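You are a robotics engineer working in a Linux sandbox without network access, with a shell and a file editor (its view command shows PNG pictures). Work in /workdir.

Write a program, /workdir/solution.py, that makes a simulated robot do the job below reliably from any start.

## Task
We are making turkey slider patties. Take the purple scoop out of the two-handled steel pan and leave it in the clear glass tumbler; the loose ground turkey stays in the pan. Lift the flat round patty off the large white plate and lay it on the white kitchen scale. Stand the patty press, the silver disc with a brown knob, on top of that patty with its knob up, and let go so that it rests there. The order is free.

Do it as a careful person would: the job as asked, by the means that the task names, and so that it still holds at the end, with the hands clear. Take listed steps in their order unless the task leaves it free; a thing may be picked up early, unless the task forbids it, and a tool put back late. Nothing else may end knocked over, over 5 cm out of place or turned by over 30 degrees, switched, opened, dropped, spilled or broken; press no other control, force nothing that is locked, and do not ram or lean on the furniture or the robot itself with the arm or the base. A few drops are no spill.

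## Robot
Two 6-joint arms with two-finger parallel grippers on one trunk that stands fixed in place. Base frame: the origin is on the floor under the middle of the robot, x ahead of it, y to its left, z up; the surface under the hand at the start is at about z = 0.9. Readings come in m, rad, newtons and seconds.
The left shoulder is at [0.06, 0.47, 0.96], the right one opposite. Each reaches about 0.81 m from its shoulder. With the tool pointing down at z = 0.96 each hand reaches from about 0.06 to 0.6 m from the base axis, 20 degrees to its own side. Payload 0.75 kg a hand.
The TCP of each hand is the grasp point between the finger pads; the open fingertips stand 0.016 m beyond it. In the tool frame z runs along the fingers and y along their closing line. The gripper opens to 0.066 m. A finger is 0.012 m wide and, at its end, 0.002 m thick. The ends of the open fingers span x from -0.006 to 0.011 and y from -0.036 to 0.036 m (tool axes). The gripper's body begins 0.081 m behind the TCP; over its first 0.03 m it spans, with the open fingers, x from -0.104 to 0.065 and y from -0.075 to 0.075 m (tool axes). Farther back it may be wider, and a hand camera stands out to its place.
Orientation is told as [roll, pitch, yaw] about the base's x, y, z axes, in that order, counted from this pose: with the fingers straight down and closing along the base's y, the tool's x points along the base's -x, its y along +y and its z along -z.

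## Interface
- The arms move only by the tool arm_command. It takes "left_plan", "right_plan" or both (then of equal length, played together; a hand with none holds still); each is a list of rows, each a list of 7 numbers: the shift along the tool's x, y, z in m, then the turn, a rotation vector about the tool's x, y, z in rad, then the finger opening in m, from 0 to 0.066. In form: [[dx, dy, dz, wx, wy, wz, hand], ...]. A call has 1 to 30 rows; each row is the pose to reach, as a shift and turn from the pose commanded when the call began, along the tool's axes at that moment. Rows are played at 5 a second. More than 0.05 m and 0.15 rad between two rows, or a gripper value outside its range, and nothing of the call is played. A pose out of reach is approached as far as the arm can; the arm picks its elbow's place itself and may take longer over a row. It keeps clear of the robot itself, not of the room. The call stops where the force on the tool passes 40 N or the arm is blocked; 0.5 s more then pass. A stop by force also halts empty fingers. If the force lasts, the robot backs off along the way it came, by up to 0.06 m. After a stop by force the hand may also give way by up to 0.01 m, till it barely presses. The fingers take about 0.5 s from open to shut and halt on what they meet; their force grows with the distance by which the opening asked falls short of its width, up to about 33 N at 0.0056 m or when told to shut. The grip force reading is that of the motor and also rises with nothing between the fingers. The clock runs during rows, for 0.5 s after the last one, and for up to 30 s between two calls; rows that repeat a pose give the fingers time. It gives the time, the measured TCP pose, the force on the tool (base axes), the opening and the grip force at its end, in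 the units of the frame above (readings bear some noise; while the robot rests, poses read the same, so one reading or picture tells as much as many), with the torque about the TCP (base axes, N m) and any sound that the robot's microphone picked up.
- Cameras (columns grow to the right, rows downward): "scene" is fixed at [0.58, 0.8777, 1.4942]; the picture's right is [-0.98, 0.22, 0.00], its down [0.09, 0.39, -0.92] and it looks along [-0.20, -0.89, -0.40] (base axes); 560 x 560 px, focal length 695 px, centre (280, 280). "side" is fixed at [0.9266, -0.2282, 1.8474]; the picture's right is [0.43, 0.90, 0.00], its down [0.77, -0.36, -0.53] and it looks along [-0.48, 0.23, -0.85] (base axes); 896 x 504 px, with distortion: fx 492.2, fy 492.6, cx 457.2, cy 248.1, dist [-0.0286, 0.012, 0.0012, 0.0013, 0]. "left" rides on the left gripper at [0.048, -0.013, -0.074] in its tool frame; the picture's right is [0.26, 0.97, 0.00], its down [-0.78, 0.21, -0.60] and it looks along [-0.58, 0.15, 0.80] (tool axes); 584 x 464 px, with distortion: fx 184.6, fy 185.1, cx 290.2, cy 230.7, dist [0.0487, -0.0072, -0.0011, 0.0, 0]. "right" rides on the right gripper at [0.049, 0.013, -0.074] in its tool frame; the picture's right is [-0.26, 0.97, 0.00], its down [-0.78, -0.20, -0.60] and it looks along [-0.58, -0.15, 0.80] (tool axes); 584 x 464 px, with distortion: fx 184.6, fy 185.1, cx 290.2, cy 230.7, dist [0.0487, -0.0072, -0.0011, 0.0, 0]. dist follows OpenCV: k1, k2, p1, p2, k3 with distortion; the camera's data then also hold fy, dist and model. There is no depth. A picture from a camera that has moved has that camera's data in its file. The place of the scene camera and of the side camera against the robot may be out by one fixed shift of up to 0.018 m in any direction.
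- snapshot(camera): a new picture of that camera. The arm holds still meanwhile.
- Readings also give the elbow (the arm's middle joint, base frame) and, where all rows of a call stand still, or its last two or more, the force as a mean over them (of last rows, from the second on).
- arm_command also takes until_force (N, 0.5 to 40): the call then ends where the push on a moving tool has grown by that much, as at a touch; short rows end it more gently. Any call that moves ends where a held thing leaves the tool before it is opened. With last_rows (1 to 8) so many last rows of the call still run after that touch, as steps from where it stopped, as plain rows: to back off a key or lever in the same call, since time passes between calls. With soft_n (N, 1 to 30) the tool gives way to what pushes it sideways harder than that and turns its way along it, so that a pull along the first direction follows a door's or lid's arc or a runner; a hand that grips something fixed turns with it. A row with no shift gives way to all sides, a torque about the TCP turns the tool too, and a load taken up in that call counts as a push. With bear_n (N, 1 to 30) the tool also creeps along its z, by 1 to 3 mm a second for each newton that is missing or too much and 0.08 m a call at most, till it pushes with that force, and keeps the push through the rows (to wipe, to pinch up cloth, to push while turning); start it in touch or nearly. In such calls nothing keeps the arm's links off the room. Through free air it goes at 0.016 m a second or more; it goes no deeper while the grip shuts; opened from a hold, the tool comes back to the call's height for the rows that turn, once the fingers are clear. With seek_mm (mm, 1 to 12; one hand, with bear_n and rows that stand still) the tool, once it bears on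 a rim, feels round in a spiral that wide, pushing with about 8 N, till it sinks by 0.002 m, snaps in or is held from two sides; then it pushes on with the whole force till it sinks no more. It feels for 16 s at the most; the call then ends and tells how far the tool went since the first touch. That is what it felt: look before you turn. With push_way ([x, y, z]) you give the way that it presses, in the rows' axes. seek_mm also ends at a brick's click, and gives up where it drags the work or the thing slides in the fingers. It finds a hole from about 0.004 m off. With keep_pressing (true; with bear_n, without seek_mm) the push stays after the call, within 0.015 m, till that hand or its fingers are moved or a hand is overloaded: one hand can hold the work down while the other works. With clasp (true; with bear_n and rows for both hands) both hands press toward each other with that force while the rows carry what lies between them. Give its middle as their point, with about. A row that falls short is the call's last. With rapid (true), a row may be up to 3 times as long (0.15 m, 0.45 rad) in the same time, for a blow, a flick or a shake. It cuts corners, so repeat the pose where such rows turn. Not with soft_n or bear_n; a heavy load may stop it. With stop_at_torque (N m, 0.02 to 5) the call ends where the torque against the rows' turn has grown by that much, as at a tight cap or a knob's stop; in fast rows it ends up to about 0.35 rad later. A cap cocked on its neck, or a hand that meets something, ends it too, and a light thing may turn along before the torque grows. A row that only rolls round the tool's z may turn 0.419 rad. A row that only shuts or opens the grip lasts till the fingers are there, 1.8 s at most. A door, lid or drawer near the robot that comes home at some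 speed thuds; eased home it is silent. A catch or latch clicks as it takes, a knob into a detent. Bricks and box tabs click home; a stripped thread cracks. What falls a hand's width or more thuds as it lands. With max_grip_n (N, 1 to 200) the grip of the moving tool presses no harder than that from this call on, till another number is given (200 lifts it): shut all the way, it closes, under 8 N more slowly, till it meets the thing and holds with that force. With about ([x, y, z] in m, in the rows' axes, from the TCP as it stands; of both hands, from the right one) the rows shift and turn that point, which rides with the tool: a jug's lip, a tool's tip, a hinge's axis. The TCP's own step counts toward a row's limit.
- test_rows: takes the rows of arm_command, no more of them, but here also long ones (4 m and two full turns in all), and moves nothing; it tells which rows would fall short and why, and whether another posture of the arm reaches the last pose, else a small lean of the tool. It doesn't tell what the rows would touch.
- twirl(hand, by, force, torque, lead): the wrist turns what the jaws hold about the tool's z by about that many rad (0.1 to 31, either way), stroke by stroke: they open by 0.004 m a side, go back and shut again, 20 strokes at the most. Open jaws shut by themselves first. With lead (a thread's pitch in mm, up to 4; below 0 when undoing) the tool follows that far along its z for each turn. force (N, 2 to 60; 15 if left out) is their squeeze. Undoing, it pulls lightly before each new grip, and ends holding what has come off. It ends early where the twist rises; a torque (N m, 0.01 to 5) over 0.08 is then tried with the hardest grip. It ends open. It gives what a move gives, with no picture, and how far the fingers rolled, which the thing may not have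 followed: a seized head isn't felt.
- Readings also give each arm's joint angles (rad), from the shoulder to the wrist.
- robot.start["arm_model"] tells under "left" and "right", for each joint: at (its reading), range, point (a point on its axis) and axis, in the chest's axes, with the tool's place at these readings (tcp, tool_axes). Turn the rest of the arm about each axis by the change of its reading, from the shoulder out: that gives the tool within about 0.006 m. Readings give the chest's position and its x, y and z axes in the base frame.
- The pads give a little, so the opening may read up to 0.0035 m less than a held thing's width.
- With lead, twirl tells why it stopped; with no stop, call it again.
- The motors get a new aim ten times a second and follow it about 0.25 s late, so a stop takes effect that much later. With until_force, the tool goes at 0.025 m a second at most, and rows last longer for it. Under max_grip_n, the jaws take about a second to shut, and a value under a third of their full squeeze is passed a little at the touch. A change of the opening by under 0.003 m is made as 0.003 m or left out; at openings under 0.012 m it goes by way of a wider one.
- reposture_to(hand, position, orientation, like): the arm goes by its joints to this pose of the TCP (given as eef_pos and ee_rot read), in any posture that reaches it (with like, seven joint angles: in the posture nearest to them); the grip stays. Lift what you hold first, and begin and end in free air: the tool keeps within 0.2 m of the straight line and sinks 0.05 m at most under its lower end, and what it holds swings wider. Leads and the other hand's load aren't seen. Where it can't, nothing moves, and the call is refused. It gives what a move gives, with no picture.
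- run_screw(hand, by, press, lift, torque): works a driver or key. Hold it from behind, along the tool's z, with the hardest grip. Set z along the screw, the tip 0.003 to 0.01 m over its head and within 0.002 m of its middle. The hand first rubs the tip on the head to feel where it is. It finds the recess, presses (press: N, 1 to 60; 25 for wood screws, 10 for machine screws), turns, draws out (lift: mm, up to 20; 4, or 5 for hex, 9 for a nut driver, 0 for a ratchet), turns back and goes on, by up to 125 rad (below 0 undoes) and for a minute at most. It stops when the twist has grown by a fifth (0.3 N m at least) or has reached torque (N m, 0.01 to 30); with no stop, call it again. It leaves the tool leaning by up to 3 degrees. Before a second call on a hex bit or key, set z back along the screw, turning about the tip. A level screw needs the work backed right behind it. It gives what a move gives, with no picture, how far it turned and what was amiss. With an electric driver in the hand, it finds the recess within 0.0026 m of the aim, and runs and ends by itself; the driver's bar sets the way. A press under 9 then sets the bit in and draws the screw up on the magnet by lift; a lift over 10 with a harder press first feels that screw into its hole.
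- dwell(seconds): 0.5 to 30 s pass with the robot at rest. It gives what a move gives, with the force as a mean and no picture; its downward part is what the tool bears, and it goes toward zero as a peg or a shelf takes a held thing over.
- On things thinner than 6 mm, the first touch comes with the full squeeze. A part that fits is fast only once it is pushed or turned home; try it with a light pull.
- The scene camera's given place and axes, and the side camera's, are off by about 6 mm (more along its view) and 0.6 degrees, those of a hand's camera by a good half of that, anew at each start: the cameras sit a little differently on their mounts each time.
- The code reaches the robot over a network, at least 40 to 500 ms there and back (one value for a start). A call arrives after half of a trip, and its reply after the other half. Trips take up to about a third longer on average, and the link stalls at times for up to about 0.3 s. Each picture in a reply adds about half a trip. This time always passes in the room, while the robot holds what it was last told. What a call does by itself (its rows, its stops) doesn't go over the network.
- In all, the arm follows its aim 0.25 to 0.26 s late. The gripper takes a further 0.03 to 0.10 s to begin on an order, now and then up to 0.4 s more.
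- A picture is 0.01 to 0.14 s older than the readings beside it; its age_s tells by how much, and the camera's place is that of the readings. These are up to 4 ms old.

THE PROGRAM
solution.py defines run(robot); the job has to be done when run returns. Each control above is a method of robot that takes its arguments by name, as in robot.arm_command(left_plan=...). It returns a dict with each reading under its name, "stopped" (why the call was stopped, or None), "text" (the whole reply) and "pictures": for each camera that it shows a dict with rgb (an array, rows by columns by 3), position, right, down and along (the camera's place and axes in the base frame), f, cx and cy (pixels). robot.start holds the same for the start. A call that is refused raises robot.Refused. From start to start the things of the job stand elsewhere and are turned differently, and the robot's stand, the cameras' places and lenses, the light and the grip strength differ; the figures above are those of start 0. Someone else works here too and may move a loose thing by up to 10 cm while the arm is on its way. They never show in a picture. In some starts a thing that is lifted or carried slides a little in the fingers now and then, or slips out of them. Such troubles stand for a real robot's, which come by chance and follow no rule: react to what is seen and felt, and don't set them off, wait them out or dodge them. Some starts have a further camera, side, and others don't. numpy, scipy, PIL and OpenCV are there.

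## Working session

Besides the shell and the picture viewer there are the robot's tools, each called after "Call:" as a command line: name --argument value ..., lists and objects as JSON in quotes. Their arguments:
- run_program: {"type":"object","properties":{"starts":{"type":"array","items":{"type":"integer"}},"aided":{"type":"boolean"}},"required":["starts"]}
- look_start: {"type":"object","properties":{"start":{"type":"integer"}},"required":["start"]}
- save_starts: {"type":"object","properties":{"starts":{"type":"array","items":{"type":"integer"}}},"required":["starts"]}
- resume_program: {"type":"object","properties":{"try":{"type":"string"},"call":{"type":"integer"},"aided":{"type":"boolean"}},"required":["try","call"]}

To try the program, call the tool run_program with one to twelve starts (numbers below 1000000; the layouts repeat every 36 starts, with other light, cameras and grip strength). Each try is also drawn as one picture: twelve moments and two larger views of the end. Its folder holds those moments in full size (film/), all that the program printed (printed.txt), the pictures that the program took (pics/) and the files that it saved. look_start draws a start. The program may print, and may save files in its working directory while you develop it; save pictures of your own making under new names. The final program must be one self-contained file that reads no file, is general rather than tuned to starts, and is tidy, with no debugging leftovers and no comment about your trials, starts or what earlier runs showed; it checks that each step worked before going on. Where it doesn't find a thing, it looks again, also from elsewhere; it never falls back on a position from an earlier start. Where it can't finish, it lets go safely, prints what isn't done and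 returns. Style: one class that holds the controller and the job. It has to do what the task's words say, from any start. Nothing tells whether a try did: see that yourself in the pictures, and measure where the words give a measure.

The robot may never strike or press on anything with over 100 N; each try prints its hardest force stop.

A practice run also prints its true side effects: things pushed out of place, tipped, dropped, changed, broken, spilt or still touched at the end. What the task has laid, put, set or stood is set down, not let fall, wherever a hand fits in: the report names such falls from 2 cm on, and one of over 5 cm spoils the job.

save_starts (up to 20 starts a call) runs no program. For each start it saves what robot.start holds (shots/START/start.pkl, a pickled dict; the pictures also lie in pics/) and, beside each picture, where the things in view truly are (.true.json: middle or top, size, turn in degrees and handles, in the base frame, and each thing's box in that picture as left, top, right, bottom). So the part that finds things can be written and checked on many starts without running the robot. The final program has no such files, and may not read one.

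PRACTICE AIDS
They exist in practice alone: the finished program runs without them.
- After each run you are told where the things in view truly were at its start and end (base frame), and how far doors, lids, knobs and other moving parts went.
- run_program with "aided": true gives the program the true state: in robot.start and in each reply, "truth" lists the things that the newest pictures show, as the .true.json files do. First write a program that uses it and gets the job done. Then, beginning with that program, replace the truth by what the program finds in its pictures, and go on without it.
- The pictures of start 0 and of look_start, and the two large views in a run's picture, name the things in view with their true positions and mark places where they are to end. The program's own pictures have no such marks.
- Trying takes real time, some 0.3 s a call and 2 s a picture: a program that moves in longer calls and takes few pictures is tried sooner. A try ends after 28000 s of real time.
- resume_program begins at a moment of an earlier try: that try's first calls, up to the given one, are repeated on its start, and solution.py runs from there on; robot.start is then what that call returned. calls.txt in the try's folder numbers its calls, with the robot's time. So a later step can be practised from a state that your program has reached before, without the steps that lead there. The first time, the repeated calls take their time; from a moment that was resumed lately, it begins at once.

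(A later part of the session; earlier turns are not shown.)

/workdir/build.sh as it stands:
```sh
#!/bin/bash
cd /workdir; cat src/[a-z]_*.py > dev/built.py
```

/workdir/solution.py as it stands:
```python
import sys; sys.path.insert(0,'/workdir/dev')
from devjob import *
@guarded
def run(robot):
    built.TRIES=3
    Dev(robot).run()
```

```bash
cd /workdir; cat src/g_*.py
```

```text
    # Taking and leaving.

    def take(self, hand, name, opening, force=200):
        thing = self.things.pop(name)
        self.held[hand] = SimpleNamespace(name=name, pose=inverse(self.pose(hand)) @ thing, source=thing)
        self.grip(hand, opening, force)
        self.check_hold(hand)

    def release(self, hand, opening=OPEN):
        load = self.held.pop(hand)
        self.things[load.name] = self.pose(hand) @ load.pose
        self.grip(hand, opening)

    def holds(self, hand, name):
        """Whether a thing is between the fingers: soft meat by its colour there, anything else by its width."""
        if name != "patty":
            return GRIP_WIDTHS[name][0] < self.gap(hand) < GRIP_WIDTHS[name][1]
        view = self.look(hand)
        probes = apply(self.pose(hand), level_grid((-0.018, 0), (0.004, 0.008), 0.002, 0.002))
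        return np.nanmedian(sample(view.rgb[..., 0] - view.rgb[..., 2], project(view, probes))) > 0.2

    def check_hold(self, hand):
        if not self.holds(hand, self.held[hand].name):
            raise RuntimeError(f"the {self.held[hand].name} is not in the {hand} hand")

    def back_off(self, hand, way=0.06):
        self.glide(hand, self.pose(hand) @ frame([0, 0, -way]), 0.01)

    def set_down(self, hand, path, opening=OPEN):
        """Lower the load through poses of the tool, let go if it got there, and draw the hand back."""
        postures = [self.solve(hand, pose) for pose in path]
        if any(q is None for q in postures):
            raise RuntimeError(f"the place for the {self.held[hand].name} is out of reach")
        self.follow(hand, postures, free=False)
        if distance(self.pose(hand), path[-1])[0] > 0.018:
            raise RuntimeError(f"the {self.held[hand].name} did not get down to its place")
        self.release(hand, opening)
        self.back_off(hand, 0.05)

    def lower(self, hand, goal):
        self.set_down(hand, straight(self.pose(hand), goal, 0.0035))

    # The patty.

    def on_scale(self, point, within):
        return np.linalg.norm((apply(inverse(self.landmark("scale")), point) - WEIGHING_PAN)[:2]) < within

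    def patty_grasp(self, hand, outline, spins):
        """Fingertips just over the ground on both sides of the patty's narrowest width: the pose and that width."""
        middle, options = centroid(outline), []
        for spin, tilt in product(spins, (0.0, 0.12, 0.25)):
            axes = tool_axes(bearing(hand, middle) + spin, tilt)
            across = (outline - middle) @ axes[:, 1]
            at = (middle + axes[:, 1] * (across.max() + across.min()) / 2) * [1, 1, 0]
            tips = max(self.ground(at + side * axes[:, 1] * OPEN / 2) for side in (-1, 1)) + 0.002
            options.append((frame(at + tips * UP, axes) @ frame([-0.001, 0, -FINGERTIP]), np.ptp(across),
                            -50 * np.ptp(across) - 0.1 * abs(spin) - 8 * tilt))
        paths = [[shifted(pose, 0.075 * UP), pose] for pose, _, _ in options]
        index = self.choose(hand, paths, [merit for _, _, merit in options], OPEN, ("patty", "plate", "scale", "arm"), -0.002)[1]
        if index is None:
            raise RuntimeError("the patty is out of reach")
        return options[index][:2]

    def lay_patty(self):
        """True if the patty lies on the scale; else one try at laying it there."""
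        if self.on_scale(self.things["press"][:3, 3], 0.05):
            return True
        middle = self.find("patty")[:3, 3]
        if self.on_scale(middle, 0.035):
            return True
        hand = self.nearer(middle)
        grasp = self.patty_grasp(hand, middle + circle(0.033, PATTY_MIDDLE, 16)[0], [0.0])[0]
        spins = np.arange(-1.6, 1.61, 0.1)
        for _ in range(2):
            self.travel(hand, shifted(grasp, 0.075 * UP))
            outline = self.spot_patty(self.look(hand), middle, 0.0)
            if outline is None or np.linalg.norm((centroid(outline) - middle)[:2]) > 0.015:
                raise RuntimeError("the patty is no longer where it was")
            grasp, width = self.patty_grasp(hand, outline, spins)
            spins = [np.arctan2(-grasp[0, 1], grasp[1, 1]) - bearing(hand, middle)]
        self.things["patty"] = frame(centroid(outline))
        self.approach(hand, shifted(grasp, 0.024 * UP), 0.002)
        self.glide(hand, grasp, 0.004, free=False)
        self.take(hand, "patty", min(PATTY_SQUEEZE * width, 0.043), 12)
        for height, step in ((0.012, 0.003), (0.04, 0.005)):
            self.glide(hand, shifted(grasp, height * UP), step)
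        self.check_hold(hand)
        self.travel(hand, shifted(self.patty_place(hand), 0.028 * UP), level=True)
        self.check_hold(hand)
        place = self.patty_place(hand)
        self.glide(hand, shifted(place, 0.02 * UP), 0.01)
        self.lower(hand, place)
        return False

    def patty_place(self, hand):
        """The tool's pose that has the held patty just over the weighing pan, as level as the reach allows."""
        target, now, load = apply(self.landmark("scale"), WEIGHING_PAN), self.pose(hand), self.held[hand].pose
        heading, poses, merits = np.arctan2(-now[0, 1], now[1, 1]), [], []
        for spin, tilt, short in product(np.arange(-1.6, 1.61, 0.2), np.arange(0, 0.91, 0.075), (0.0, 0.012)):
            axes = tool_axes(bearing(hand, target) + spin, tilt)
            lowest = 0.003 + FINGERTIP * np.cos(tilt) + 0.02 * np.sin(tilt)
            at = target - (axes @ load[:3, 3]) * [1, 1, 0] - short * flat(bearing(hand, target)) + lowest * UP
            poses.append(frame(at, axes))
            merits.append(-5 * tilt - 30 * short - 0.3 * abs(bearing(hand, target) + spin - heading))
        index = self.choose(hand, [[shifted(pose, 0.03 * UP), pose] for pose in poses], merits, OPEN, ("patty", "scale"))[1]
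        if index is None:
            raise RuntimeError("the scale is out of reach")
        return poses[index]

    # The press.

    def at_knob(self, hand, base, hold):
        """The best pose of a hand that holds the press like this while it stands at a point: its score and the pose."""
        swings = np.arange(-1.6, 1.61, 0.2)
        poses = [frame(base, turn([0, 0, bearing(hand, base) + swing])) @ hold for swing in swings]
        paths = [[pose @ frame([0, 0, -0.06]), pose, shifted(pose, 0.035 * UP)] for pose in poses]
        score, index = self.choose(hand, paths, -0.1 * np.abs(swings), OPEN, ("press", "arm"))
        return score, None if index is None else poses[index]

    def over_patty(self, hand, seat, hold, height):
        pose = self.at_knob(hand, apply(self.landmark("scale"), seat), hold)[1]
        if pose is None:
            raise RuntimeError("the patty is out of reach")
        return shifted(pose, height * UP)

    def press_on_patty(self):
        press, patty = self.things["press"][:3, 3], self.things["patty"][:3, 3]
        return np.linalg.norm((press - patty)[:2]) < 0.02 and self.on_scale(press, 0.05) and press[2] > self.table + SCALE_TOP + 0.006

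    def stand_press(self):
        """True if the press stands on the patty; else one try at standing it there."""
        base = self.find("press")[:3, 3]
        if self.press_on_patty():
            return True
        if not self.on_scale(base, 0.09):
            self.find("patty")
        if not self.on_scale(self.things["patty"][:3, 3], 0.035):
            raise RuntimeError("the patty is not on the scale")
        seat = apply(inverse(self.landmark("scale")), self.things["patty"][:3, 3] + PATTY_HEIGHT * UP)
        holds = {tilt: frame(KNOB_MIDDLE * UP, tool_axes(0, tilt)) @ frame(-PAD) for tilt in np.arange(0, 1.21, 0.1)}
        ends = (base, apply(self.landmark("scale"), seat))
        score, hand, tilt = max((min(self.at_knob(hand, end, holds[tilt])[0] for end in ends) - tilt, hand, tilt)
                                for hand, tilt in product(HANDS, holds))
        if not np.isfinite(score):
            raise RuntimeError("the press is out of reach")
        self.park(OTHER[hand])
        grasp = self.at_knob(hand, base, holds[tilt])[1]
        self.travel(hand, grasp @ frame([0, 0, -0.06]))
        score, seen = spot_rings([self.look(hand)], "press", base[2], base, (0.02, 0.02))
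        if score < SEEN["press"]:
            raise RuntimeError("the press is no longer where it was")
        grasp = shifted(grasp, seen[:3, 3] - base)
        self.things["press"] = grasp @ inverse(holds[tilt])
        self.approach(hand, grasp)
        self.take(hand, "press", 0.0)
        hold = inverse(self.held[hand].pose)
        self.glide(hand, shifted(grasp, 0.03 * UP), 0.005)
        self.travel(hand, self.over_patty(hand, seat, hold, 0.025), level=True)
        for camera in (hand, *self.fixed):
            self.look(camera)
        self.check_hold(hand)
        self.glide(hand, self.over_patty(hand, seat, hold, 0.012), 0.006)
        self.lower(hand, self.over_patty(hand, seat, hold, 0.0))
        return False

    # The scoop.

    def scoop_entry(self, hand, in_hand, stay=0.0):
        """The best way for a hand to put the scoop that it holds like this into the tumbler: score and index.

        With stay, ways for which the hand need not turn are preferred."""
        tools = self.things["tumbler"] @ ENTRIES @ inverse(in_hand)
        paths = np.concatenate([tools, tools[:, 1:] @ frame([0, 0, -0.05])], 1)
        turned = np.linalg.norm(tools[:, 0, :3, :3] - self.pose(hand)[:3, :3], axis=(1, 2))
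        return self.choose(hand, paths, np.minimum(ENTRY_PLAY / 0.006, 1.2) - stay * turned, SCOOP_OPENING, ("scoop", "arm"), 0.004)

    def scoop_pick(self):
        """The best hand and grasp for the scoop where it lies; best are those that also reach the tumbler."""
        scoop, options = self.things["scoop"], []
        for hand, inset in product(HANDS, (0.0, 0.008)):
            grasps = scoop_grasps((0.016, 0.035, 0.055), inset)
            paths = np.stack([scoop @ grasps @ frame([0, 0, -0.06]), scoop @ grasps, drawn_out(scoop) @ grasps], 1)
            for grasp, path in zip(grasps, paths):
                score = self.choose(hand, [path], -100 * inset, SCOOP_OPENING, ("scoop", "handles", "arm"), 0.002)[0]
                if np.isfinite(score):
                    handed = -2 - 40 * apply(grasp, PAD)[2] - 2 * (1 - grasp[2, 2])
                    options.append((score + max(self.scoop_entry(hand, inverse(grasp))[0], handed), hand, grasp))
        if not options:
            raise RuntimeError("the scoop is out of reach")
        return max(options, key=lambda option: option[0])[1:]

    def sight_scoop(self, hand, below=0.0):
        """Pictures of a held scoop, by the other hand and the fixed cameras."""
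        target = apply(self.pose(hand) @ self.held[hand].pose, [0, 0, 0.11]) - below * UP
        views = self.inspect(OTHER[hand], target, 0.22, ((0.6, 0.8, 0), (-0.6, 0.8, 0), (0, 0.5, 0)))
        return views + [self.look(camera) for camera in self.fixed]

    def measure_hold(self, hand, views):
        """Find in pictures how the scoop sits in a hand; gives how far that is from what was thought."""
        self.check_hold(hand)
        load, sights = self.held[hand], scoop_sights(views, hand)
        pose = fit_scoop(sights, [load.pose], 0.02, 0.4) if sights else None
        if pose is None:
            raise RuntimeError(f"the scoop is not to be seen in the {hand} hand")
        load.pose, before = pose, load.pose
        return np.linalg.norm(apply(pose, SCOOP[:, :3]) - apply(before, SCOOP[:, :3]), axis=1).max()

    def pick_scoop(self):
        hand, grasp = self.scoop_pick()
        self.park(OTHER[hand])
        self.grip(hand, SCOOP_OPENING)
        self.travel(hand, self.things["scoop"] @ grasp @ frame([0, 0, -0.06]), skip=("handles",))
        sights = scoop_sights([self.look(hand)])
        scoop = fit_scoop(sights, [self.things["scoop"]], 0.006, 0.03, (0.0,)) if sights else None
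        if scoop is None or distance(scoop, self.things["scoop"])[0] > 0.015:
            raise RuntimeError("the scoop is no longer where it was")
        self.things["scoop"] = scoop
        self.approach(hand, scoop @ grasp)
        self.take(hand, "scoop", 0.0)
        self.glide(hand, drawn_out(scoop) @ grasp, 0.006)
        self.rise(hand, 0.02)
        self.check_hold(hand)

    def meeting(self, giver):
        """Where the hands meet: the scoop's pose there, and the taker's grasp that goes on into the tumbler."""
        taker, tumbler = OTHER[giver], self.things["tumbler"][:3, 3]
        in_hand = self.held[giver].pose
        taken = apply(inverse(in_hand), PAD)[2]
        grasps = scoop_grasps([depth for depth in (0.016, 0.05, 0.06) if abs(depth - taken) > 0.03], 0.0)
        entries = np.array([self.scoop_entry(taker, inverse(grasp))[0] for grasp in grasps])
        scoops = np.array([frame([x, y, self.table + z], tool_axes(heading, tilt, roll)) for x, y, z, heading, tilt, roll in product(
            tumbler[0] + np.array([-0.12, -0.06, 0.0]), (-0.08, 0.0, 0.08), (0.2, 0.26), np.arange(12) * np.pi / 6,
            (0.3, 0.7, 1.1), np.arange(8) * np.pi / 4)])
        giving = backward(giver, (scoops @ inverse(in_hand))[:, None] @ np.array([np.eye(4), frame([0, 0, -0.06])]))
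        eases = self.ease(giver, giving)
        scoops, giving, eases = (values[np.isfinite(eases)] for values in (scoops, giving, eases))
        best = (-np.inf, None, None)
        for grasp, entry in zip(grasps, entries):
            between_hands = apart(moved(grasp, hand_balls(SCOOP_OPENING)), moved(inverse(in_hand), hand_balls(SCOOP_OPENING)))
            if between_hands < 0.008 or not np.isfinite(entry):
                continue
            taking = backward(taker, (scoops @ grasp)[:, None] @ np.array([frame([0, 0, -0.06]), np.eye(4)]))
            scores = entry + eases + self.ease(taker, taking) + min(between_hands / 0.02, 1) - 3 * scoops[:, 2, 3]
            for index in np.argsort(-scores)[:40]:
                if scores[index] <= best[0]:
                    break
                if min(self.room(giver, giving[index], skip=("arm",)), self.room(taker, taking[index], skip=("arm",))) > 0.03 and \
                        apart(*(arm_balls(*arm, OPEN)[10:] for arm in ((giver, giving[index, 0]), (taker, taking[index, 1])))) > 0.025:
                    best = (scores[index], scoops[index], grasp)
        if best[1] is None:
            raise RuntimeError("the hands cannot pass the scoop on")
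        return best[1:]

    def hand_over(self, giver):
        taker, load = OTHER[giver], self.held[giver]
        for _ in range(3):
            scoop, grasp = self.meeting(giver)
            self.park(taker)
            self.travel(giver, scoop @ inverse(load.pose))
            views = self.sight_scoop(giver)
            if self.measure_hold(giver, views) < 0.02:
                break
        self.grip(taker, SCOOP_OPENING)
        self.travel(taker, self.pose(giver) @ load.pose @ grasp @ frame([0, 0, -0.06]))
        self.measure_hold(giver, views + [self.look(taker)])
        self.approach(taker, self.pose(giver) @ load.pose @ grasp)
        self.grip(taker, 0.0)
        if self.holds(taker, "scoop"):
            load.pose, self.held = inverse(grasp), {taker: load}
        empty = giver if taker in self.held else taker
        self.grip(empty, SCOOP_OPENING)
        self.back_off(empty)

    def scoop_in_tumbler(self):
        bowl = apply(self.things["scoop"], BOWL[:, :3].mean(0)) - self.things["tumbler"][:3, 3]
        return np.linalg.norm(bowl[:2]) < 0.028 and bowl[2] < 0.065

    def move_scoop(self):
        """True if the scoop stands in the tumbler; else one try at putting it there."""
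        self.find("tumbler")
        if not self.held:
            self.find("scoop")
            if self.scoop_in_tumbler():
                return True
            self.pick_scoop()
        hand, load = next(iter(self.held.items()))
        if self.scoop_entry(hand, load.pose)[1] is None:
            self.hand_over(hand)
            hand = next(iter(self.held))
        for sighted in range(4):
            index = self.scoop_entry(hand, load.pose, 1.5 if sighted else 0.0)[1]
            if index is None:
                raise RuntimeError("the tumbler is out of reach")
            entry = self.things["tumbler"] @ ENTRIES[index]
            self.park(OTHER[hand])
            shift, angle = distance(self.pose(hand) @ load.pose, entry[0])
            if sighted and shift < 0.05 and angle < 0.6:
                break
            self.travel(hand, entry[0] @ inverse(load.pose))
            views = self.sight_scoop(hand, 0.05)
            self.measure_hold(hand, views)
            tumbler = self.spot("tumbler", views, self.things["tumbler"][:3, 3], 0.12)
            if tumbler is None:
                raise RuntimeError("the tumbler is no longer where it was")
            self.things["tumbler"] = tumbler
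        else:
            raise RuntimeError("the scoop does not get over the tumbler")
        bowl = frame(BOWL[:, :3].mean(0))
        path = [pose @ inverse(load.pose @ bowl) for pose in straight(*(entry @ bowl), 0.005)]
        self.glide(hand, entry[0] @ inverse(load.pose), 0.008)
        self.glide(hand, path[2], 0.005)
        self.check_hold(hand)
        self.set_down(hand, path[3:], SCOOP_OPENING)
        self.rise(hand)
        return False
```

```bash
cd /workdir; cat dev/devjob.py; cat dev/sim.py; cat dev/lg.sh; cat dev/sub.py
```

```text
import sys,pickle,time,functools,traceback; sys.path.insert(0,'/workdir/dev')
from built import *
import built
np.set_printoptions(precision=4,suppress=True,linewidth=220)
NAMES={'press':'patty press','tumbler':'tumbler','scoop':'purple portion scoop','scale':'kitchen scale','plate':'white patty plate'}
class Counted:
    def __init__(s,r): s.r=r; s.calls=0; s.start=r.start; s.Refused=r.Refused
    def __getattr__(s,n):
        f=getattr(s.r,n)
        def g(**k): s.calls+=1; return f(**k)
        return g
class Dev(Job):
    def __init__(s,robot,resume=None,quiet=True):
        if quiet: sys.stdout=open('log.txt','w',buffering=1)
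        pickle.dump(robot.start,open('start.pkl','wb')); s.truth={}; s.n=0; s.tag=''; s.nm=0
        robot=Counted(robot)
        if resume:
            s.__dict__.update(pickle.load(open('/workdir/runs/'+resume,'rb'))); s.robot=robot; robot.calls=s.calls
        else: super().__init__(robot)
    def mark(s,name,**more):
        s.more=more; s.calls=s.robot.calls; s.nm+=1; print('MARK',f'mark_{s.nm:02d}_{name}.pkl',s.robot.calls,'t',s.reply['time_s'])
        pickle.dump({k:v for k,v in s.__dict__.items() if k!='robot'},open(f'mark_{s.nm:02d}_{name}.pkl','wb'))
    def note(s,r):
        super().note(r); s.tr(r)
        if r.get('stopped'): print('   STOP',r['stopped'][:90],[np.round(s.joints[h],2) for h in HANDS if h in r['stopped']])
        for k in r:
            if 'out of reach' in k: print('   SHORT',k,r[k])
        if 'sound' in r.get('text',''): print('   SOUND',[l for l in r['text'].splitlines() if 'sound' in l])
    def tr(s,r):
        for t in r.get('truth',[]):
            o=s.truth.get(t['name']); s.truth[t['name']]=t
            if o and 'centre' in t and any(w in t['name'] for w in('patty','tumbler','scoop','scale','steel','pan','board')) and np.linalg.norm(np.subtract(o['centre'],t['centre']))>0.004 and not any(l.name in t['name'] for l in s.held.values()):
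                print('   MOVED',t['name'],o['centre'],'->',t['centre'],t.get('tilt'),'call',s.robot.calls,'tools',[s.pose(h)[:3,3].round(2) for h in HANDS])
    def look(s,name,tag=None):
        r=s.robot.snapshot(camera=name); s.tr(r); d=r['pictures'][name]
        v=s.take_in(new_view(name,d)); tag=tag or s.tag
        pickle.dump(dict(cam=name,pic=d,tag=tag,read={k:x for k,x in s.reply.items() if k not in('pictures','text','truth')},truth=dict(s.truth),eye=v.eye,hidden=np.packbits(v.hidden),state=s.state.copy(),things=dict(s.things),held=dict(s.held),q=dict(s.joints),tool={h:s.pose(h) for h in HANDS}),open(f'snap{s.n:03d}_{name}_{tag}.pkl','wb'))
        print(f'    look {s.n} {name} {v.found}'); s.n+=1
        return v
    def mine(s,n):
        if n=='patty': n=next((k for k in s.truth if 'patty' in k and 'plate' not in k and 'press' not in k),None)
        else: n=NAMES.get(n)
        if n not in s.truth or 'kitchen scale' not in s.truth: return None
        k=s.truth['kitchen scale']
        return apply(s.landmark('scale')@inverse(frame([*k['centre'][:2],0.9],turn([0,0,np.radians(k['yaw'])]))),s.truth[n]['centre'])
    def cmp(s,n,pose):
        t=s.mine(n)
        if pose is None: return 'None'
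        p=apply(pose,{'scoop':[-0.0065,0,0.082],'press':[0,0,0.0375],'tumbler':[0,0,0.046],'patty':[0,0,0.009]}.get(n,[0,0,0]))
        return f'{p} z{np.round(pose[:3,2],2)}'+('' if t is None else f' miss {np.round((p-t)*1e3,1)}')
    def spot(s,name,views,near,half):
        t=time.process_time(); p=super().spot(name,views,near,half); print(f'   spot {name} n={len(views)} half {half} -> {s.cmp(name,p)} ({time.process_time()-t:.1f}s)'); return p
    def show(s,h,tag,goal=None):
        p=s.pose(h); e='' if goal is None else f'err {np.round((p[:3,3]-goal[:3,3])*1e3,1)} {np.round(np.degrees(turn_vector(p[:3,:3]@goal[:3,:3].T)),1)}'
        print(f"   {tag:7s} {h[0]} t={s.reply['time_s']} {p[:3,3]} {e} gap {s.gap(h)} gf {s.reply[h+'_grip_force']} F {s.reply[h+'_force']} q {np.round(s.joints[h],2)}")
    def glide(s,h,goal,*a,**k):
        try: super().glide(h,goal,*a,**k)
        finally: s.show(h,'glide',goal)
    def travel(s,h,goal,*a,**k):
        try: super().travel(h,goal,*a,**k)
        finally:
            if h in s.held or goal[2,3]<1.15: s.show(h,'travel',goal)
    def grip(s,h,*a,**k):
        try: super().grip(h,*a,**k)
        finally: s.show(h,'grip')
    def holds(s,h,name):
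        r=super().holds(h,name); l=s.held.get(h); print('   holds',h,name,r,s.gap(h),l and s.cmp(l.name,s.pose(h)@l.pose)); return r
    def measure_hold(s,h,*k):
        a=s.held[h].pose; v=super().measure_hold(h,*k); b=s.held[h].pose
        print('   in hand moved',np.round(np.array(distance(a,b))*[1e3,57.3],1),'max',np.round(1e3*v,1),s.cmp('scoop',s.pose(h)@b)); return v
    def meeting(s,h):
        t=time.process_time(); r=super().meeting(h); print('   meeting',r[0][:3,3],r[0][:3,2],f'{time.process_time()-t:.1f}s'); return r
    def set_down(s,h,path,*a):
        print('   set_down goal',path[-1][:3,3]); super().set_down(h,path,*a)
    def attempt(s,step,*a):
        s.tag=step.__name__
        if step.__name__ in('begin','lay_patty','stand_press','move_scoop'): s.mark(step.__name__)
        print('STEP',step.__name__); r=super().attempt(step,*a); print('  ->',r); return r
    def jump(s,h,goal):
        q=s.solve(h,goal); assert q is not None,(goal,backward(h,goal)); s.follow(h,s.swing(h,s.posture(h),q))
def guarded(f):
    def g(robot):
        try: f(robot)
        except Exception: print(traceback.format_exc()); raise
    return g
"""Kinematic stand-in for planning tests: perfect tracking, perception = truth + noise."""
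import sys,glob,pickle,json,time,io,contextlib,traceback; sys.path.insert(0,'/workdir/dev')
import built
from built import *
np.set_printoptions(precision=3,suppress=True,linewidth=200)
class Refused(Exception): pass
def truth(s):
    T={}
    for f in glob.glob(f'/workdir/shots/{s}/pics/*.true.json'):
        for t in json.load(open(f))['things']: T[t['name']]=t
    c=lambda n:np.array([*T[n]['centre'][:2],0.9])
    W=dict(tumbler=frame(c('tumbler')),press=frame(c('patty press')),pan=frame(c('purple portion scoop')+[.097,.073,0]),patty=frame(c('turkey patty')+[0,0,.006]),plate=frame(c('turkey patty')),scale=frame(c('turkey patty')+[-.08,.25,0]))
    W['scoop']=frame(T['purple portion scoop']['centre'],tool_axes(np.pi/4,0.628,np.pi))@frame([0.0065,0,-0.082]); return W
class Sim(Job):
    def __init__(s,start,seed=0,disturb=None,slip=None,verbose=False):
        s.W=truth(start); s.rng=np.random.default_rng(seed); s.disturb=disturb; s.slip=slip; s.att={}; s.g={h:OPEN for h in HANDS}; s.events=[]; s.worst={}; s.rows=0; s.looks=0; s.minel=9; s.carried=0; s.verbose=verbose; s.tag=''; s.high={}
        s.slipat=s.rng.uniform(0.03,0.45 if slip=='scoop' else 0.28); s.scoop0=s.W['scoop']; s.cpu={}
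        super().__init__(SimpleNamespace(start=pickle.load(open(f'/workdir/shots/{start}/start.pkl','rb')),Refused=Refused))
        s.trail={h:np.zeros((2,6)) for h in HANDS}
        built.spot_rings=lambda views,name,base,mid,half:(1,s.seen(name)) if np.linalg.norm((s.W[name][:3,3]-mid)[:2])<0.025 else (0,None)
        built.scoop_sights=lambda views,holder=None: SimpleNamespace(holder=holder,count=3)
        def fit(sights,guesses,shift,angle,rolls=None):
            p=s.seen('scoop')
            if sights.holder: p=inverse(s.pose(sights.holder))@p
            return p if distance(p,guesses[0])[0]<3*shift+0.01 else None
        built.fit_scoop=fit
    def seen(s,n):
        if n=='scoop': return s.W[n]@twist(s.rng.normal(0,[.001]*3+[.01,.01,.05]))
        return shifted(s.W[n],s.rng.normal(0,[.001,.001,0]))
    def gap(s,h): return s.g[h]
    def reset_aim(s,h): s.aim[h]=s.joints[h]
    def ev(s,t):
        s.events.append(t)
        if s.verbose: print('   ',t,file=sys.stderr)
    def look(s,name):
        s.looks+=1
        for n in('plate','scale'): s.state[SLOTS[n]][:2]=s.W[n][:2,3]; s.landmarks.add(n)
        return SimpleNamespace(name=name,eye=frame())
    def camera(s,v,st): return frame()
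    def spot(s,n,views,near,half):
        if not views or n!='scoop' and np.abs((s.W[n][:3,3]-near)[:2]).max()>half or s.W[n][2,3]<0.5: return None
        return s.seen(n)
    def spot_patty(s,v,near,half):
        p=s.seen('patty')[:3,3]; return p+circle(0.032,0.01,40)[0] if np.linalg.norm((p-near)[:2])<0.035 else None
    def holds(s,h,name): return h in s.att and s.att[h][0]==name
    def truegaps(s,h):
        keep=s.things,s.held,s.unknown,s.landmarks,s.state.copy()
        own=[a[0] for a in s.att.values()]
        s.things={n:p for n,p in s.W.items() if n not in own}; s.held={k:SimpleNamespace(name=a[0],pose=a[1]) for k,a in s.att.items()}; s.unknown=0; s.landmarks=set()
        both=len(s.att)==2 or (own==['scoop'] and s.tag=='hand_over')
        out={}
        for n in list(s.things)+['arm']:
            skip=tuple(k for k in list(s.things)+['arm','button'] if k!=n)+(('scoop',) if both and n=='arm' else ())
            if n=='pan' and (own==['scoop'] or 'scoop' in s.things and 0): skip+=('scoop',) if np.linalg.norm((s.W['scoop'][:3,3]-s.W['pan'][:3,3])[:2])<0.24 and s.tag=='pick_scoop' else ()
            if n=='tumbler' and s.tag=='set_down': skip+=('scoop',)
            if n in('plate','scale') and s.tag in('set_down','grasping'): continue
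            g=s.gaps(h,[s.posture(h)],skip=skip); out['table']=g[0]; out['trunk']=g[1]
            if len(g)>2: out[n]=g[2:].min()
        s.things,s.held,s.unknown,s.landmarks,s.state=keep; return out
    def rest(s,n,how):
        p=s.W[n]
        if n=='scoop':
            bowl=apply(p,BOWL[:,:3].mean(0))
            if np.linalg.norm((bowl-s.W['tumbler'][:3,3])[:2])<0.02: s.ev(f'scoop in tumbler fall {bowl[2]-0.935:.3f}') if bowl[2]>0.95 else 0; s.W[n]=shifted(p,min(0.935-bowl[2],0)*UP); return
            if np.linalg.norm((bowl-s.W['pan'][:3,3])[:2])<0.15: s.W[n]=s.scoop0; s.ev(how+' scoop into pan'); return
            for _ in range(300):
                c=(bowl+s.rng.normal(0,0.04,3))*[1,1,0]; up=s.rng.random()<0.6
                q=frame(c+(s.ground(c)+(0.0135 if up else 0.008))*UP,tool_axes(s.rng.uniform(0,6.3),1.67 if up else 1.57,np.pi*up))@frame([0,0,-0.082])
                b=apply(q,SCOOP[:,:3]); lift=max(s.ground(x) for x in b[::5])-s.ground(c)
                if all(np.linalg.norm((b-s.W[k][:3,3])[:,:2],axis=1).min()>r for k,r in(('tumbler',.045),('press',.055),('pan',.15))) and b[:,0].min()>0.24: break
            s.W[n]=shifted(q,lift*UP); s.ev(f'{how} scoop on table {c[:2]} dir {q[:2,2]} up={up}')
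        else:
            at=p[:3,3].copy(); z=s.ground(at)+(0.018 if n=='press' and np.linalg.norm((at-s.W['patty'][:3,3])[:2])<0.04 else 0)
            if how=='slip' or at[2]-z>0.012: s.ev(f'{how} {n} {at[:2]} fall {at[2]-z:.3f}')
            s.W[n]=frame([at[0],at[1],z])
    def play(s,h,aims,**o):
        for a in aims:
            if not (np.all(a>JOINT_LOW-0.12) and np.all(a<JOINT_HIGH+0.1)): s.ev(f'LIMIT {s.tag} {a}')
            before=s.pose(h); s.joints[h]=s.aim[h]=np.array(a); s.rows+=1; now=s.pose(h)
            if h in s.att:
                n=s.att[h][0]; s.W[n]=now@s.att[h][1]; s.minel=min(s.minel,a[2]); s.high[n]=max(s.high.get(n,0),apply(s.W[n],LOADS[n][:,:3])[:,2].min()-0.9)
                if n==s.slip:
                    s.carried+=distance(before,now)[0]
                    if s.carried>s.slipat and len(s.att)==1:
                        s.slip=None; del s.att[h]; s.g[h]=0; s.rest(n,'slip')
                        if n!='patty': s.check_hold(h)
            d=s.disturb
            if d and d not in [x[0] for x in s.att.values()] and np.linalg.norm(now[:3,3]-s.W[d][:3,3])<(0.14 if d in('patty','press','scoop') else 0.25) and now[2,3]<1.15:
                for _ in range(200):
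                    q=shifted(s.W[d],s.rng.uniform(0.05,0.1)*flat(s.rng.uniform(0,6.3))); R=dict(press=.05,tumbler=.04,pan=.17,scale=.11,plate=.127,patty=.035)
                    if q[0,3]>0.29 and (np.linalg.norm((q[:3,3]-s.W['plate'][:3,3])[:2])<0.08 if d=='patty' else all(np.linalg.norm((q[:3,3]-s.W[k][:3,3])[:2])>R[k]+R[d]+.005 for k in R if k not in(d,'patty'))): s.W[d]=q; s.ev(f'moved {d} to {q[:2,3]}'); break
                s.disturb=None
            for n,g in s.truegaps(h).items():
                key=(n,s.tag)
                if g<s.worst.get(key,9): s.worst[key]=g
        if o:
            if s.opening[h]<0.05 and h not in s.att:
                pad=apply(s.pose(h),PAD)
                for n,pts in(('patty',[[0,0,.012]]),('press',[[0,0,KNOB_MIDDLE]]),('scoop',SCOOP[:,:3])):
                    if np.linalg.norm(apply(s.W[n],pts)-pad,axis=1).min()<0.014: s.att[h]=(n,inverse(s.pose(h))@s.W[n]); s.g[h]=dict(patty=.041,press=.038,scoop=.02)[n]
                if h not in s.att: s.g[h]=s.opening[h]; s.ev('empty grip')
            elif s.opening[h]>=0.05:
                s.g[h]=s.opening[h]
                if h in s.att:
                    n=s.att.pop(h)[0]
                    if not s.att: s.rest(n,'release')
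        return True
    def attempt(s,step,*a):
        buf=io.StringIO()
        with contextlib.redirect_stdout(buf): r=super().attempt(step,*a)
        if buf.getvalue(): s.ev(buf.getvalue().strip())
        return r
def tagged(name,tag=None):
    def f(s,*a,**k):
        old=s.tag; s.tag=tag or name; t=time.process_time()
        if name=='hand_over': s.ev('HO')
        try: return getattr(Job,name)(s,*a,**k)
        finally: s.tag=old; s.cpu[name]=s.cpu.get(name,0)+time.process_time()-t
    f.__name__=name; setattr(Sim,name,f)
for n in('lay_patty','stand_press','move_scoop','pick_scoop','hand_over','set_down','look_at','park','meeting','scoop_pick','travel','recover','approach'): tagged(n) if n not in('approach','travel') else 0
def one(start,seed=0,disturb=None,slip=None,verbose=False):
    t=time.time(); j=Sim(start,seed,disturb,slip,verbose); buf=io.StringIO()
    try:
        with contextlib.redirect_stdout(buf): j.run()
    except Exception: buf.write('CRASH '+traceback.format_exc())
    W=j.W; ok=[np.linalg.norm((W['patty'][:3,3]-apply(W['scale'],WEIGHING_PAN))[:2])<0.035,np.linalg.norm((W['patty'][:3,3]-W['press'][:3,3])[:2])<0.02,np.linalg.norm((apply(W['scoop'],BOWL[:,:3].mean(0))-W['tumbler'][:3,3])[:2])<0.02]
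    exp={('plate','lay_patty'),('patty','lay_patty'),('patty','set_down'),('scale','lay_patty'),('press','stand_press'),('press','set_down'),('patty','stand_press'),('table','lay_patty'),('scoop','set_down'),('scoop','pick_scoop'),('table','stand_press')}
    close={f'{k[0]}@{k[1]}':round(g*1e3) for k,g in j.worst.items() if g<0.008 and k not in exp}
    return f"{start:2d} {'ok ' if all(ok) else 'FAIL'} {buf.getvalue().strip()} el{j.minel:.2f} looks {j.looks} high { {k:round(v,2) for k,v in j.high.items()} } {close} cpu { {k:round(v) for k,v in j.cpu.items() if k in('meeting','scoop_pick')} } {time.time()-t:.0f}s".replace('np.float64','').replace("'",'')+(' HO' if 'HO' in j.events else '')+''.join('\n      '+e for e in j.events if e!='HO')
if __name__=='__main__':
    from multiprocessing import Pool
    import argparse; a=argparse.ArgumentParser(); a.add_argument('starts',nargs='*',type=int); a.add_argument('-d'); a.add_argument('-s'); a.add_argument('--seed',type=int,default=0); a.add_argument('-v',action='store_true'); a=a.parse_args()
    def job(s): return one(s,a.seed*100+s,a.d,a.s,a.v)
    with Pool(2) as p:
        for r in p.imap(job,a.starts or range(36)): print(r,flush=True)
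#!/bin/bash
grep -v -e '^    look' -e 'MOVED ground' -e 'MOVED slider' /workdir/runs/$1/log.txt | sed -e 's/ gf .* q \[/ q[/' -e 's/  */ /g' | cut -c1-${2:-170}
def sub(p,*pairs):
    s=open(p).read()
    for a,b in zip(pairs[::2],pairs[1::2]):
        assert s.count(a)==1,(p,a,s.count(a)); s=s.replace(a,b)
    open(p,'w').write(s)
def cut(p,a,b,new):
    s=open(p).read(); i=s.index(a); j=s.index(b,i) if b else len(s); open(p,'w').write(s[:i]+new+s[j:])
```

```bash
cd /workdir; ./build.sh; cp dev/built.py solution.py; python -c "import ast;ast.parse(open('solution.py').read())"
```

```text
(no output)
```

Call:
run_program --starts '[0,3]'

```text
start 0: the program ran to its end; ended at 411 s after 177 calls; force stops 0; side effects: none; picture: runs/029_start0/film.png
truly, at the start (base frame, m): purple portion scoop middle [0.654, -0.123, 0.984], turned 45.0 degrees; tumbler middle [0.469, 0.105, 0.946], turned -35.0 degrees; turkey patty middle [0.45, -0.38, 0.915]; kitchen scale pan top [0.37, -0.112, 0.918], turned 0.0 degrees; patty press middle [0.305, 0.119, 0.937], turned -180.0 degrees; kitchen scale middle [0.37, -0.13, 0.909], turned 0.0 degrees; kitchen scale tare button middle [0.425, -0.216, 0.919], slid to -0.0 (shut 0.0, open 0.002); white patty plate middle [0.45, -0.38, 0.912], turned -90.0 degrees
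truly, at the end (base frame, m): purple portion scoop middle [0.469, 0.08, 0.976], turned 92.0 degrees; tumbler middle [0.469, 0.105, 0.946], turned -35.0 degrees; turkey patty middle [0.372, -0.111, 0.926]; kitchen scale pan top [0.37, -0.112, 0.918], turned 0.0 degrees; patty press middle [0.366, -0.119, 0.972], turned 161.0 degrees; white patty plate middle [0.45, -0.38, 0.912], turned -90.0 degrees
truly, parts that move: kitchen scale tare button slides from 0 (shut) to 2 (open) mm: -0 at the start, -0 to -0 on the way, -0 at the end
Done.

start 3: the program ran to its end; ended at 455 s after 234 calls; force stops 0; side effects: none; picture: runs/029_start3/film.png
truly, at the start (base frame, m): purple portion scoop middle [0.654, -0.123, 0.984], turned 45.0 degrees; tumbler middle [0.466, 0.096, 0.946], turned -3.0 degrees; turkey patty middle [0.45, -0.38, 0.915]; kitchen scale pan top [0.37, -0.112, 0.918], turned 0.0 degrees; patty press middle [0.311, 0.091, 0.937], turned 85.0 degrees; kitchen scale middle [0.37, -0.13, 0.909], turned 0.0 degrees; kitchen scale tare button middle [0.425, -0.216, 0.919], slid to -0.0 (shut 0.0, open 0.002); white patty plate middle [0.45, -0.38, 0.912], turned -90.0 degrees
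truly, at the end (base frame, m): purple portion scoop middle [0.442, 0.088, 0.976], turned 17.0 degrees; tumbler middle [0.466, 0.096, 0.946], turned -3.0 degrees; turkey patty middle [0.372, -0.108, 0.926]; kitchen scale pan top [0.37, -0.112, 0.918], turned 0.0 degrees; patty press middle [0.371, -0.106, 0.973], turned 44.0 degrees; white patty plate middle [0.45, -0.381, 0.912], turned -90.0 degrees
truly, parts that move: kitchen scale tare button slides from 0 (shut) to 2 (open) mm: -0 at the start, -0 to -0 on the way, -0 at the end
lay_patty: the patty is not in the right hand
Done.
```

View /workdir/runs/029_start0/film.png

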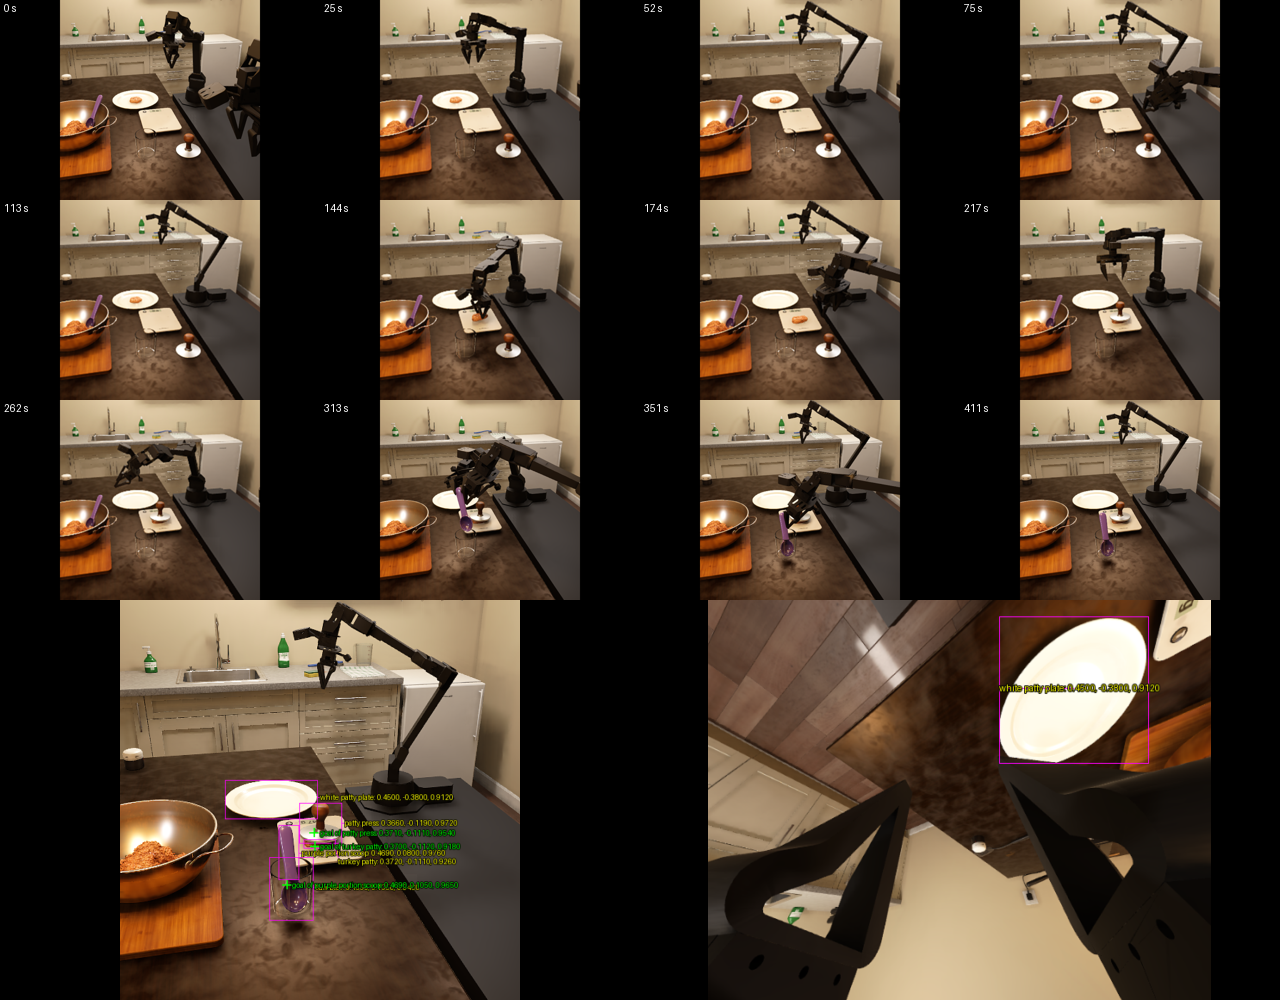

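View /workdir/runs/029_start3/film.png

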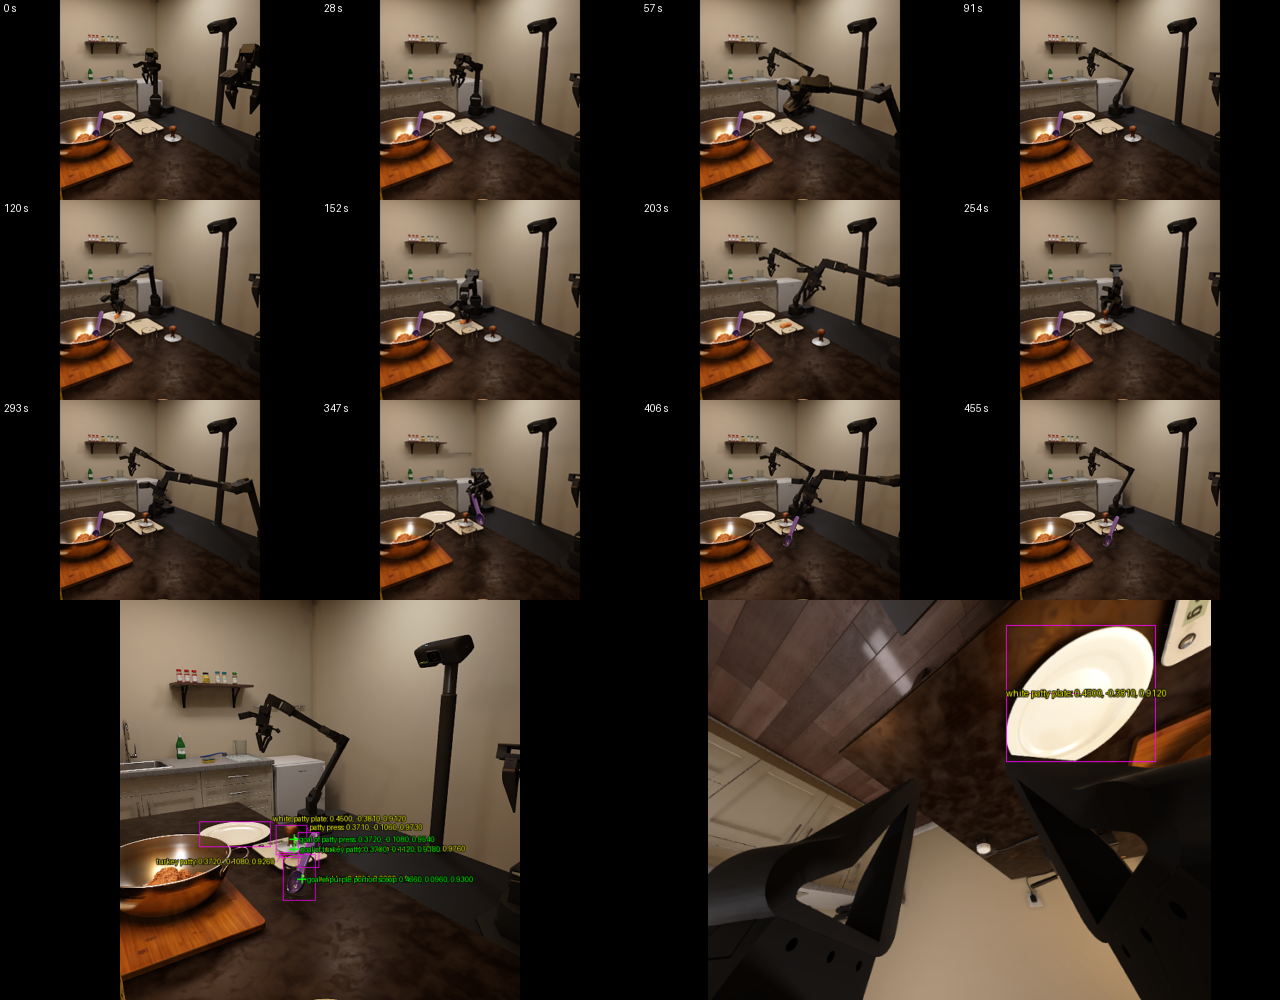

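```bash
cd /workdir; ls runs/029_start3 runs/029_start3/pics | head -80; cut -c1-150 runs/029_start3/calls.txt | sed -n 60,120p
```

```text
runs/029_start3:
calls.txt
film
film.png
pics
printed.txt
solution.py

runs/029_start3/pics:
000_left.json
000_left.png
000_right.json
000_right.png
000_scene.json
000_scene.png
000_side.json
000_side.png
006_right.json
006_right.png
009_right.json
009_right.png
012_right.json
012_right.png
014_right.json
014_right.png
017_right.json
017_right.png
019_right.json
019_right.png
022_right.json
022_right.png
026_right.json
026_right.png
032_left.json
032_left.png
034_left.json
034_left.png
037_left.json
037_left.png
039_left.json
039_left.png
042_left.json
042_left.png
044_left.json
044_left.png
048_left.json
048_left.png
052_scene.json
052_scene.png
053_side.json
053_side.png
057_right.json
057_right.png
059_right.json
059_right.png
062_right.json
062_right.png
068_right.json
068_right.png
071_right.json
071_right.png
075_right.json
075_right.png
076_right.json
076_right.png
082_right.json
082_right.png
085_right.json
085_right.png
087_right.json
087_right.png
089_right.json
089_right.png
097_right.json
097_right.png
099_right.json
099_right.png
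102_right.json
102_right.png
105_right.json
60 119.7 s snapshot
61 119.9 s snapshot
62 121.4 s arm_command
63 123.8 s arm_command
64 124.9 s arm_command
65 126.3 s arm_command
66 126.4 s snapshot
67 127.6 s arm_command
68 128.8 s arm_command
69 128.9 s snapshot
70 130.3 s arm_command
71 130.4 s snapshot
72 131.6 s arm_command
73 131.7 s snapshot
74 133.4 s arm_command
75 135.2 s arm_command
76 137.3 s arm_command
77 141.0 s arm_command
78 141.8 s reposture_to
79 141.9 s snapshot
80 143.2 s arm_command
81 143.3 s snapshot
82 145.0 s arm_command
83 147.3 s arm_command
84 147.4 s snapshot
85 151.9 s arm_command
86 152.0 s snapshot
87 153.4 s arm_command
88 155.4 s arm_command
89 156.9 s arm_command
90 158.9 s arm_command
91 159.9 s arm_command
92 162.3 s arm_command
93 162.4 s snapshot
94 166.6 s arm_command
95 170.6 s arm_command
96 170.7 s snapshot
97 176.3 s arm_command
98 176.4 s snapshot
99 179.6 s arm_command
100 179.7 s snapshot
101 184.1 s arm_command
102 186.8 s arm_command
103 186.9 s snapshot
104 189.4 s arm_command
105 189.6 s snapshot
106 193.9 s arm_command
107 194.1 s snapshot
108 198.0 s arm_command
109 199.1 s arm_command
110 203.1 s arm_command
111 203.2 s snapshot
112 205.4 s arm_command
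113 205.5 s snapshot
114 209.1 s arm_command
115 209.2 s snapshot
116 213.3 s arm_command
117 213.4 s snapshot
118 213.7 s snapshot
119 216.8 s arm_command
120 220.8 s arm_command
```

```bash
cd /workdir; python -c "
from PIL import Image
import glob
fs=['062','068','071','075','076','082','085','087','089','097','099','102']
ims=[Image.open(f'runs/029_start3/pics/{n}_right.png').resize((438,348)) for n in fs]
W=Image.new('RGB',(438*4,348*3))
for i,m in enumerate(ims): W.paste(m,(438*(i%4),348*(i//4)))
W.save('pics/a.png')
"; sed -n 50,62p runs/029_start3/calls.txt; cat dev/pexp.py | head -60
```

```text
50 107.4 s arm_command
51 109.0 s arm_command
52 111.0 s arm_command
53 113.4 s arm_command
54 113.5 s snapshot
55 114.9 s arm_command
56 115.7 s reposture_to
57 115.8 s snapshot
58 117.5 s arm_command
59 119.5 s arm_command
60 119.7 s snapshot
61 119.9 s snapshot
62 121.4 s arm_command
from devjob import *
class P:
    def __init__(s,robot,mark='008_start0/mark_hover.pkl'):
        s.j=j=Dev(robot,mark); s.h='right'; s.c=j.more['c']; s.ax=j.more['ax']
        s.low=frame(s.c*[1,1,0]+[0,0,j.table+0.0055+0.016],s.ax)
    def tr(s,f,*a):
        for k in range(4):
            try: return f(*a)
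            except Trouble as e: print('   !',str(e)[22:75]); s.j.reset_aim(s.h)
    def z(s,z,step=0.004,free=False): s.tr(s.j.glide,s.h,shifted(s.low,[0,0,z]),step,free)
    def grip(s,op,f=6): s.tr(s.j.grip,s.h,op,f)
    def wait(s,n=25): s.tr(lambda:s.j.play(s.h,[s.j.aim[s.h]]*n))
    def see(s,tag,scene=True):
        j=s.j; j.note(j.robot.dwell(seconds=0.7)); j.look(s.h,tag)
        if scene: j.look('scene',tag)
        t=j.truth['turkey patty']; print(f"{tag:8s} tip {1e3*(j.pose(s.h)[2,3]-0.016-j.table):.1f} gap {j.gap(s.h)} gf {j.reply[s.h+'_grip_force']} Fz {j.reply[s.h+'_force'][2]}",t['centre'],[c[2] for c in t['corners']],t['top_z'])
    def toscale(s,z):
        j=s.j; t=apply(j.landmark('scale'),[0,0.018,0.018+0.016]); s.low=frame(t,turn([0,0,bearing(s.h,t)-bearing(s.h,s.c)])@s.ax); s.z(z,0.02,True)
    def lift(s):
        s.see('shut',False); s.z(0.006,0.002); s.see('z6',False); s.z(0.014,0.003); s.see('z14',False); s.z(0.04); s.see('z40'); s.wait(); s.see('wait')
    def trial(s,tilt,op,fwd=0.0,up=0.0,turnby=0.0):
        j=s.j; h=s.h; v=j.look(h,'pre'); o=patty_outline(v,s.c); 
        m=cv2.moments(o[:,:2].astype(np.float32)*1000); cen=np.array([m['m10'],m['m01'],0])/m['m00']/1000
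        ax=turn([0,0,turnby])@s.ax; y=ax[:,1]; f=-ax[:,0]; l=o@y; cen=cen+y*((l.max()+l.min())/2-cen@y); print('cen',cen,s.c,'w',l.max()-l.min())
        s.ax=ax@turn([0,-tilt,0]); depth=0.016*np.cos(tilt)+0.011*np.sin(tilt); zt=(depth-0.009-0.0025*np.sin(tilt))/np.cos(tilt); off=zt*np.sin(tilt)-0.0025*np.cos(tilt)
        assert s.ax[:,2]@f>=-1e-6
        s.low=frame(cen+f*(fwd-off)+[0,0,j.table+0.0058+up+depth],s.ax)
        g=shifted(s.low,[0,0,0.026]); j.glide(h,g,0.01); j.settle(h,g,0.001); s.z(0); s.grip(op,12); s.see('shut',False); s.z(0.012,0.003); s.z(0.045); s.see('up')
        t=apply(j.landmark('scale'),[0,0.018,0.018+depth]); s.low=frame(t,turn([0,0,bearing(h,t)-bearing(h,s.c)])@s.ax); s.z(0.033,0.02,True); s.wait(); s.see('over')
        s.z(0.003); s.grip(OPEN); s.z(0.04); s.see('off',False)
```

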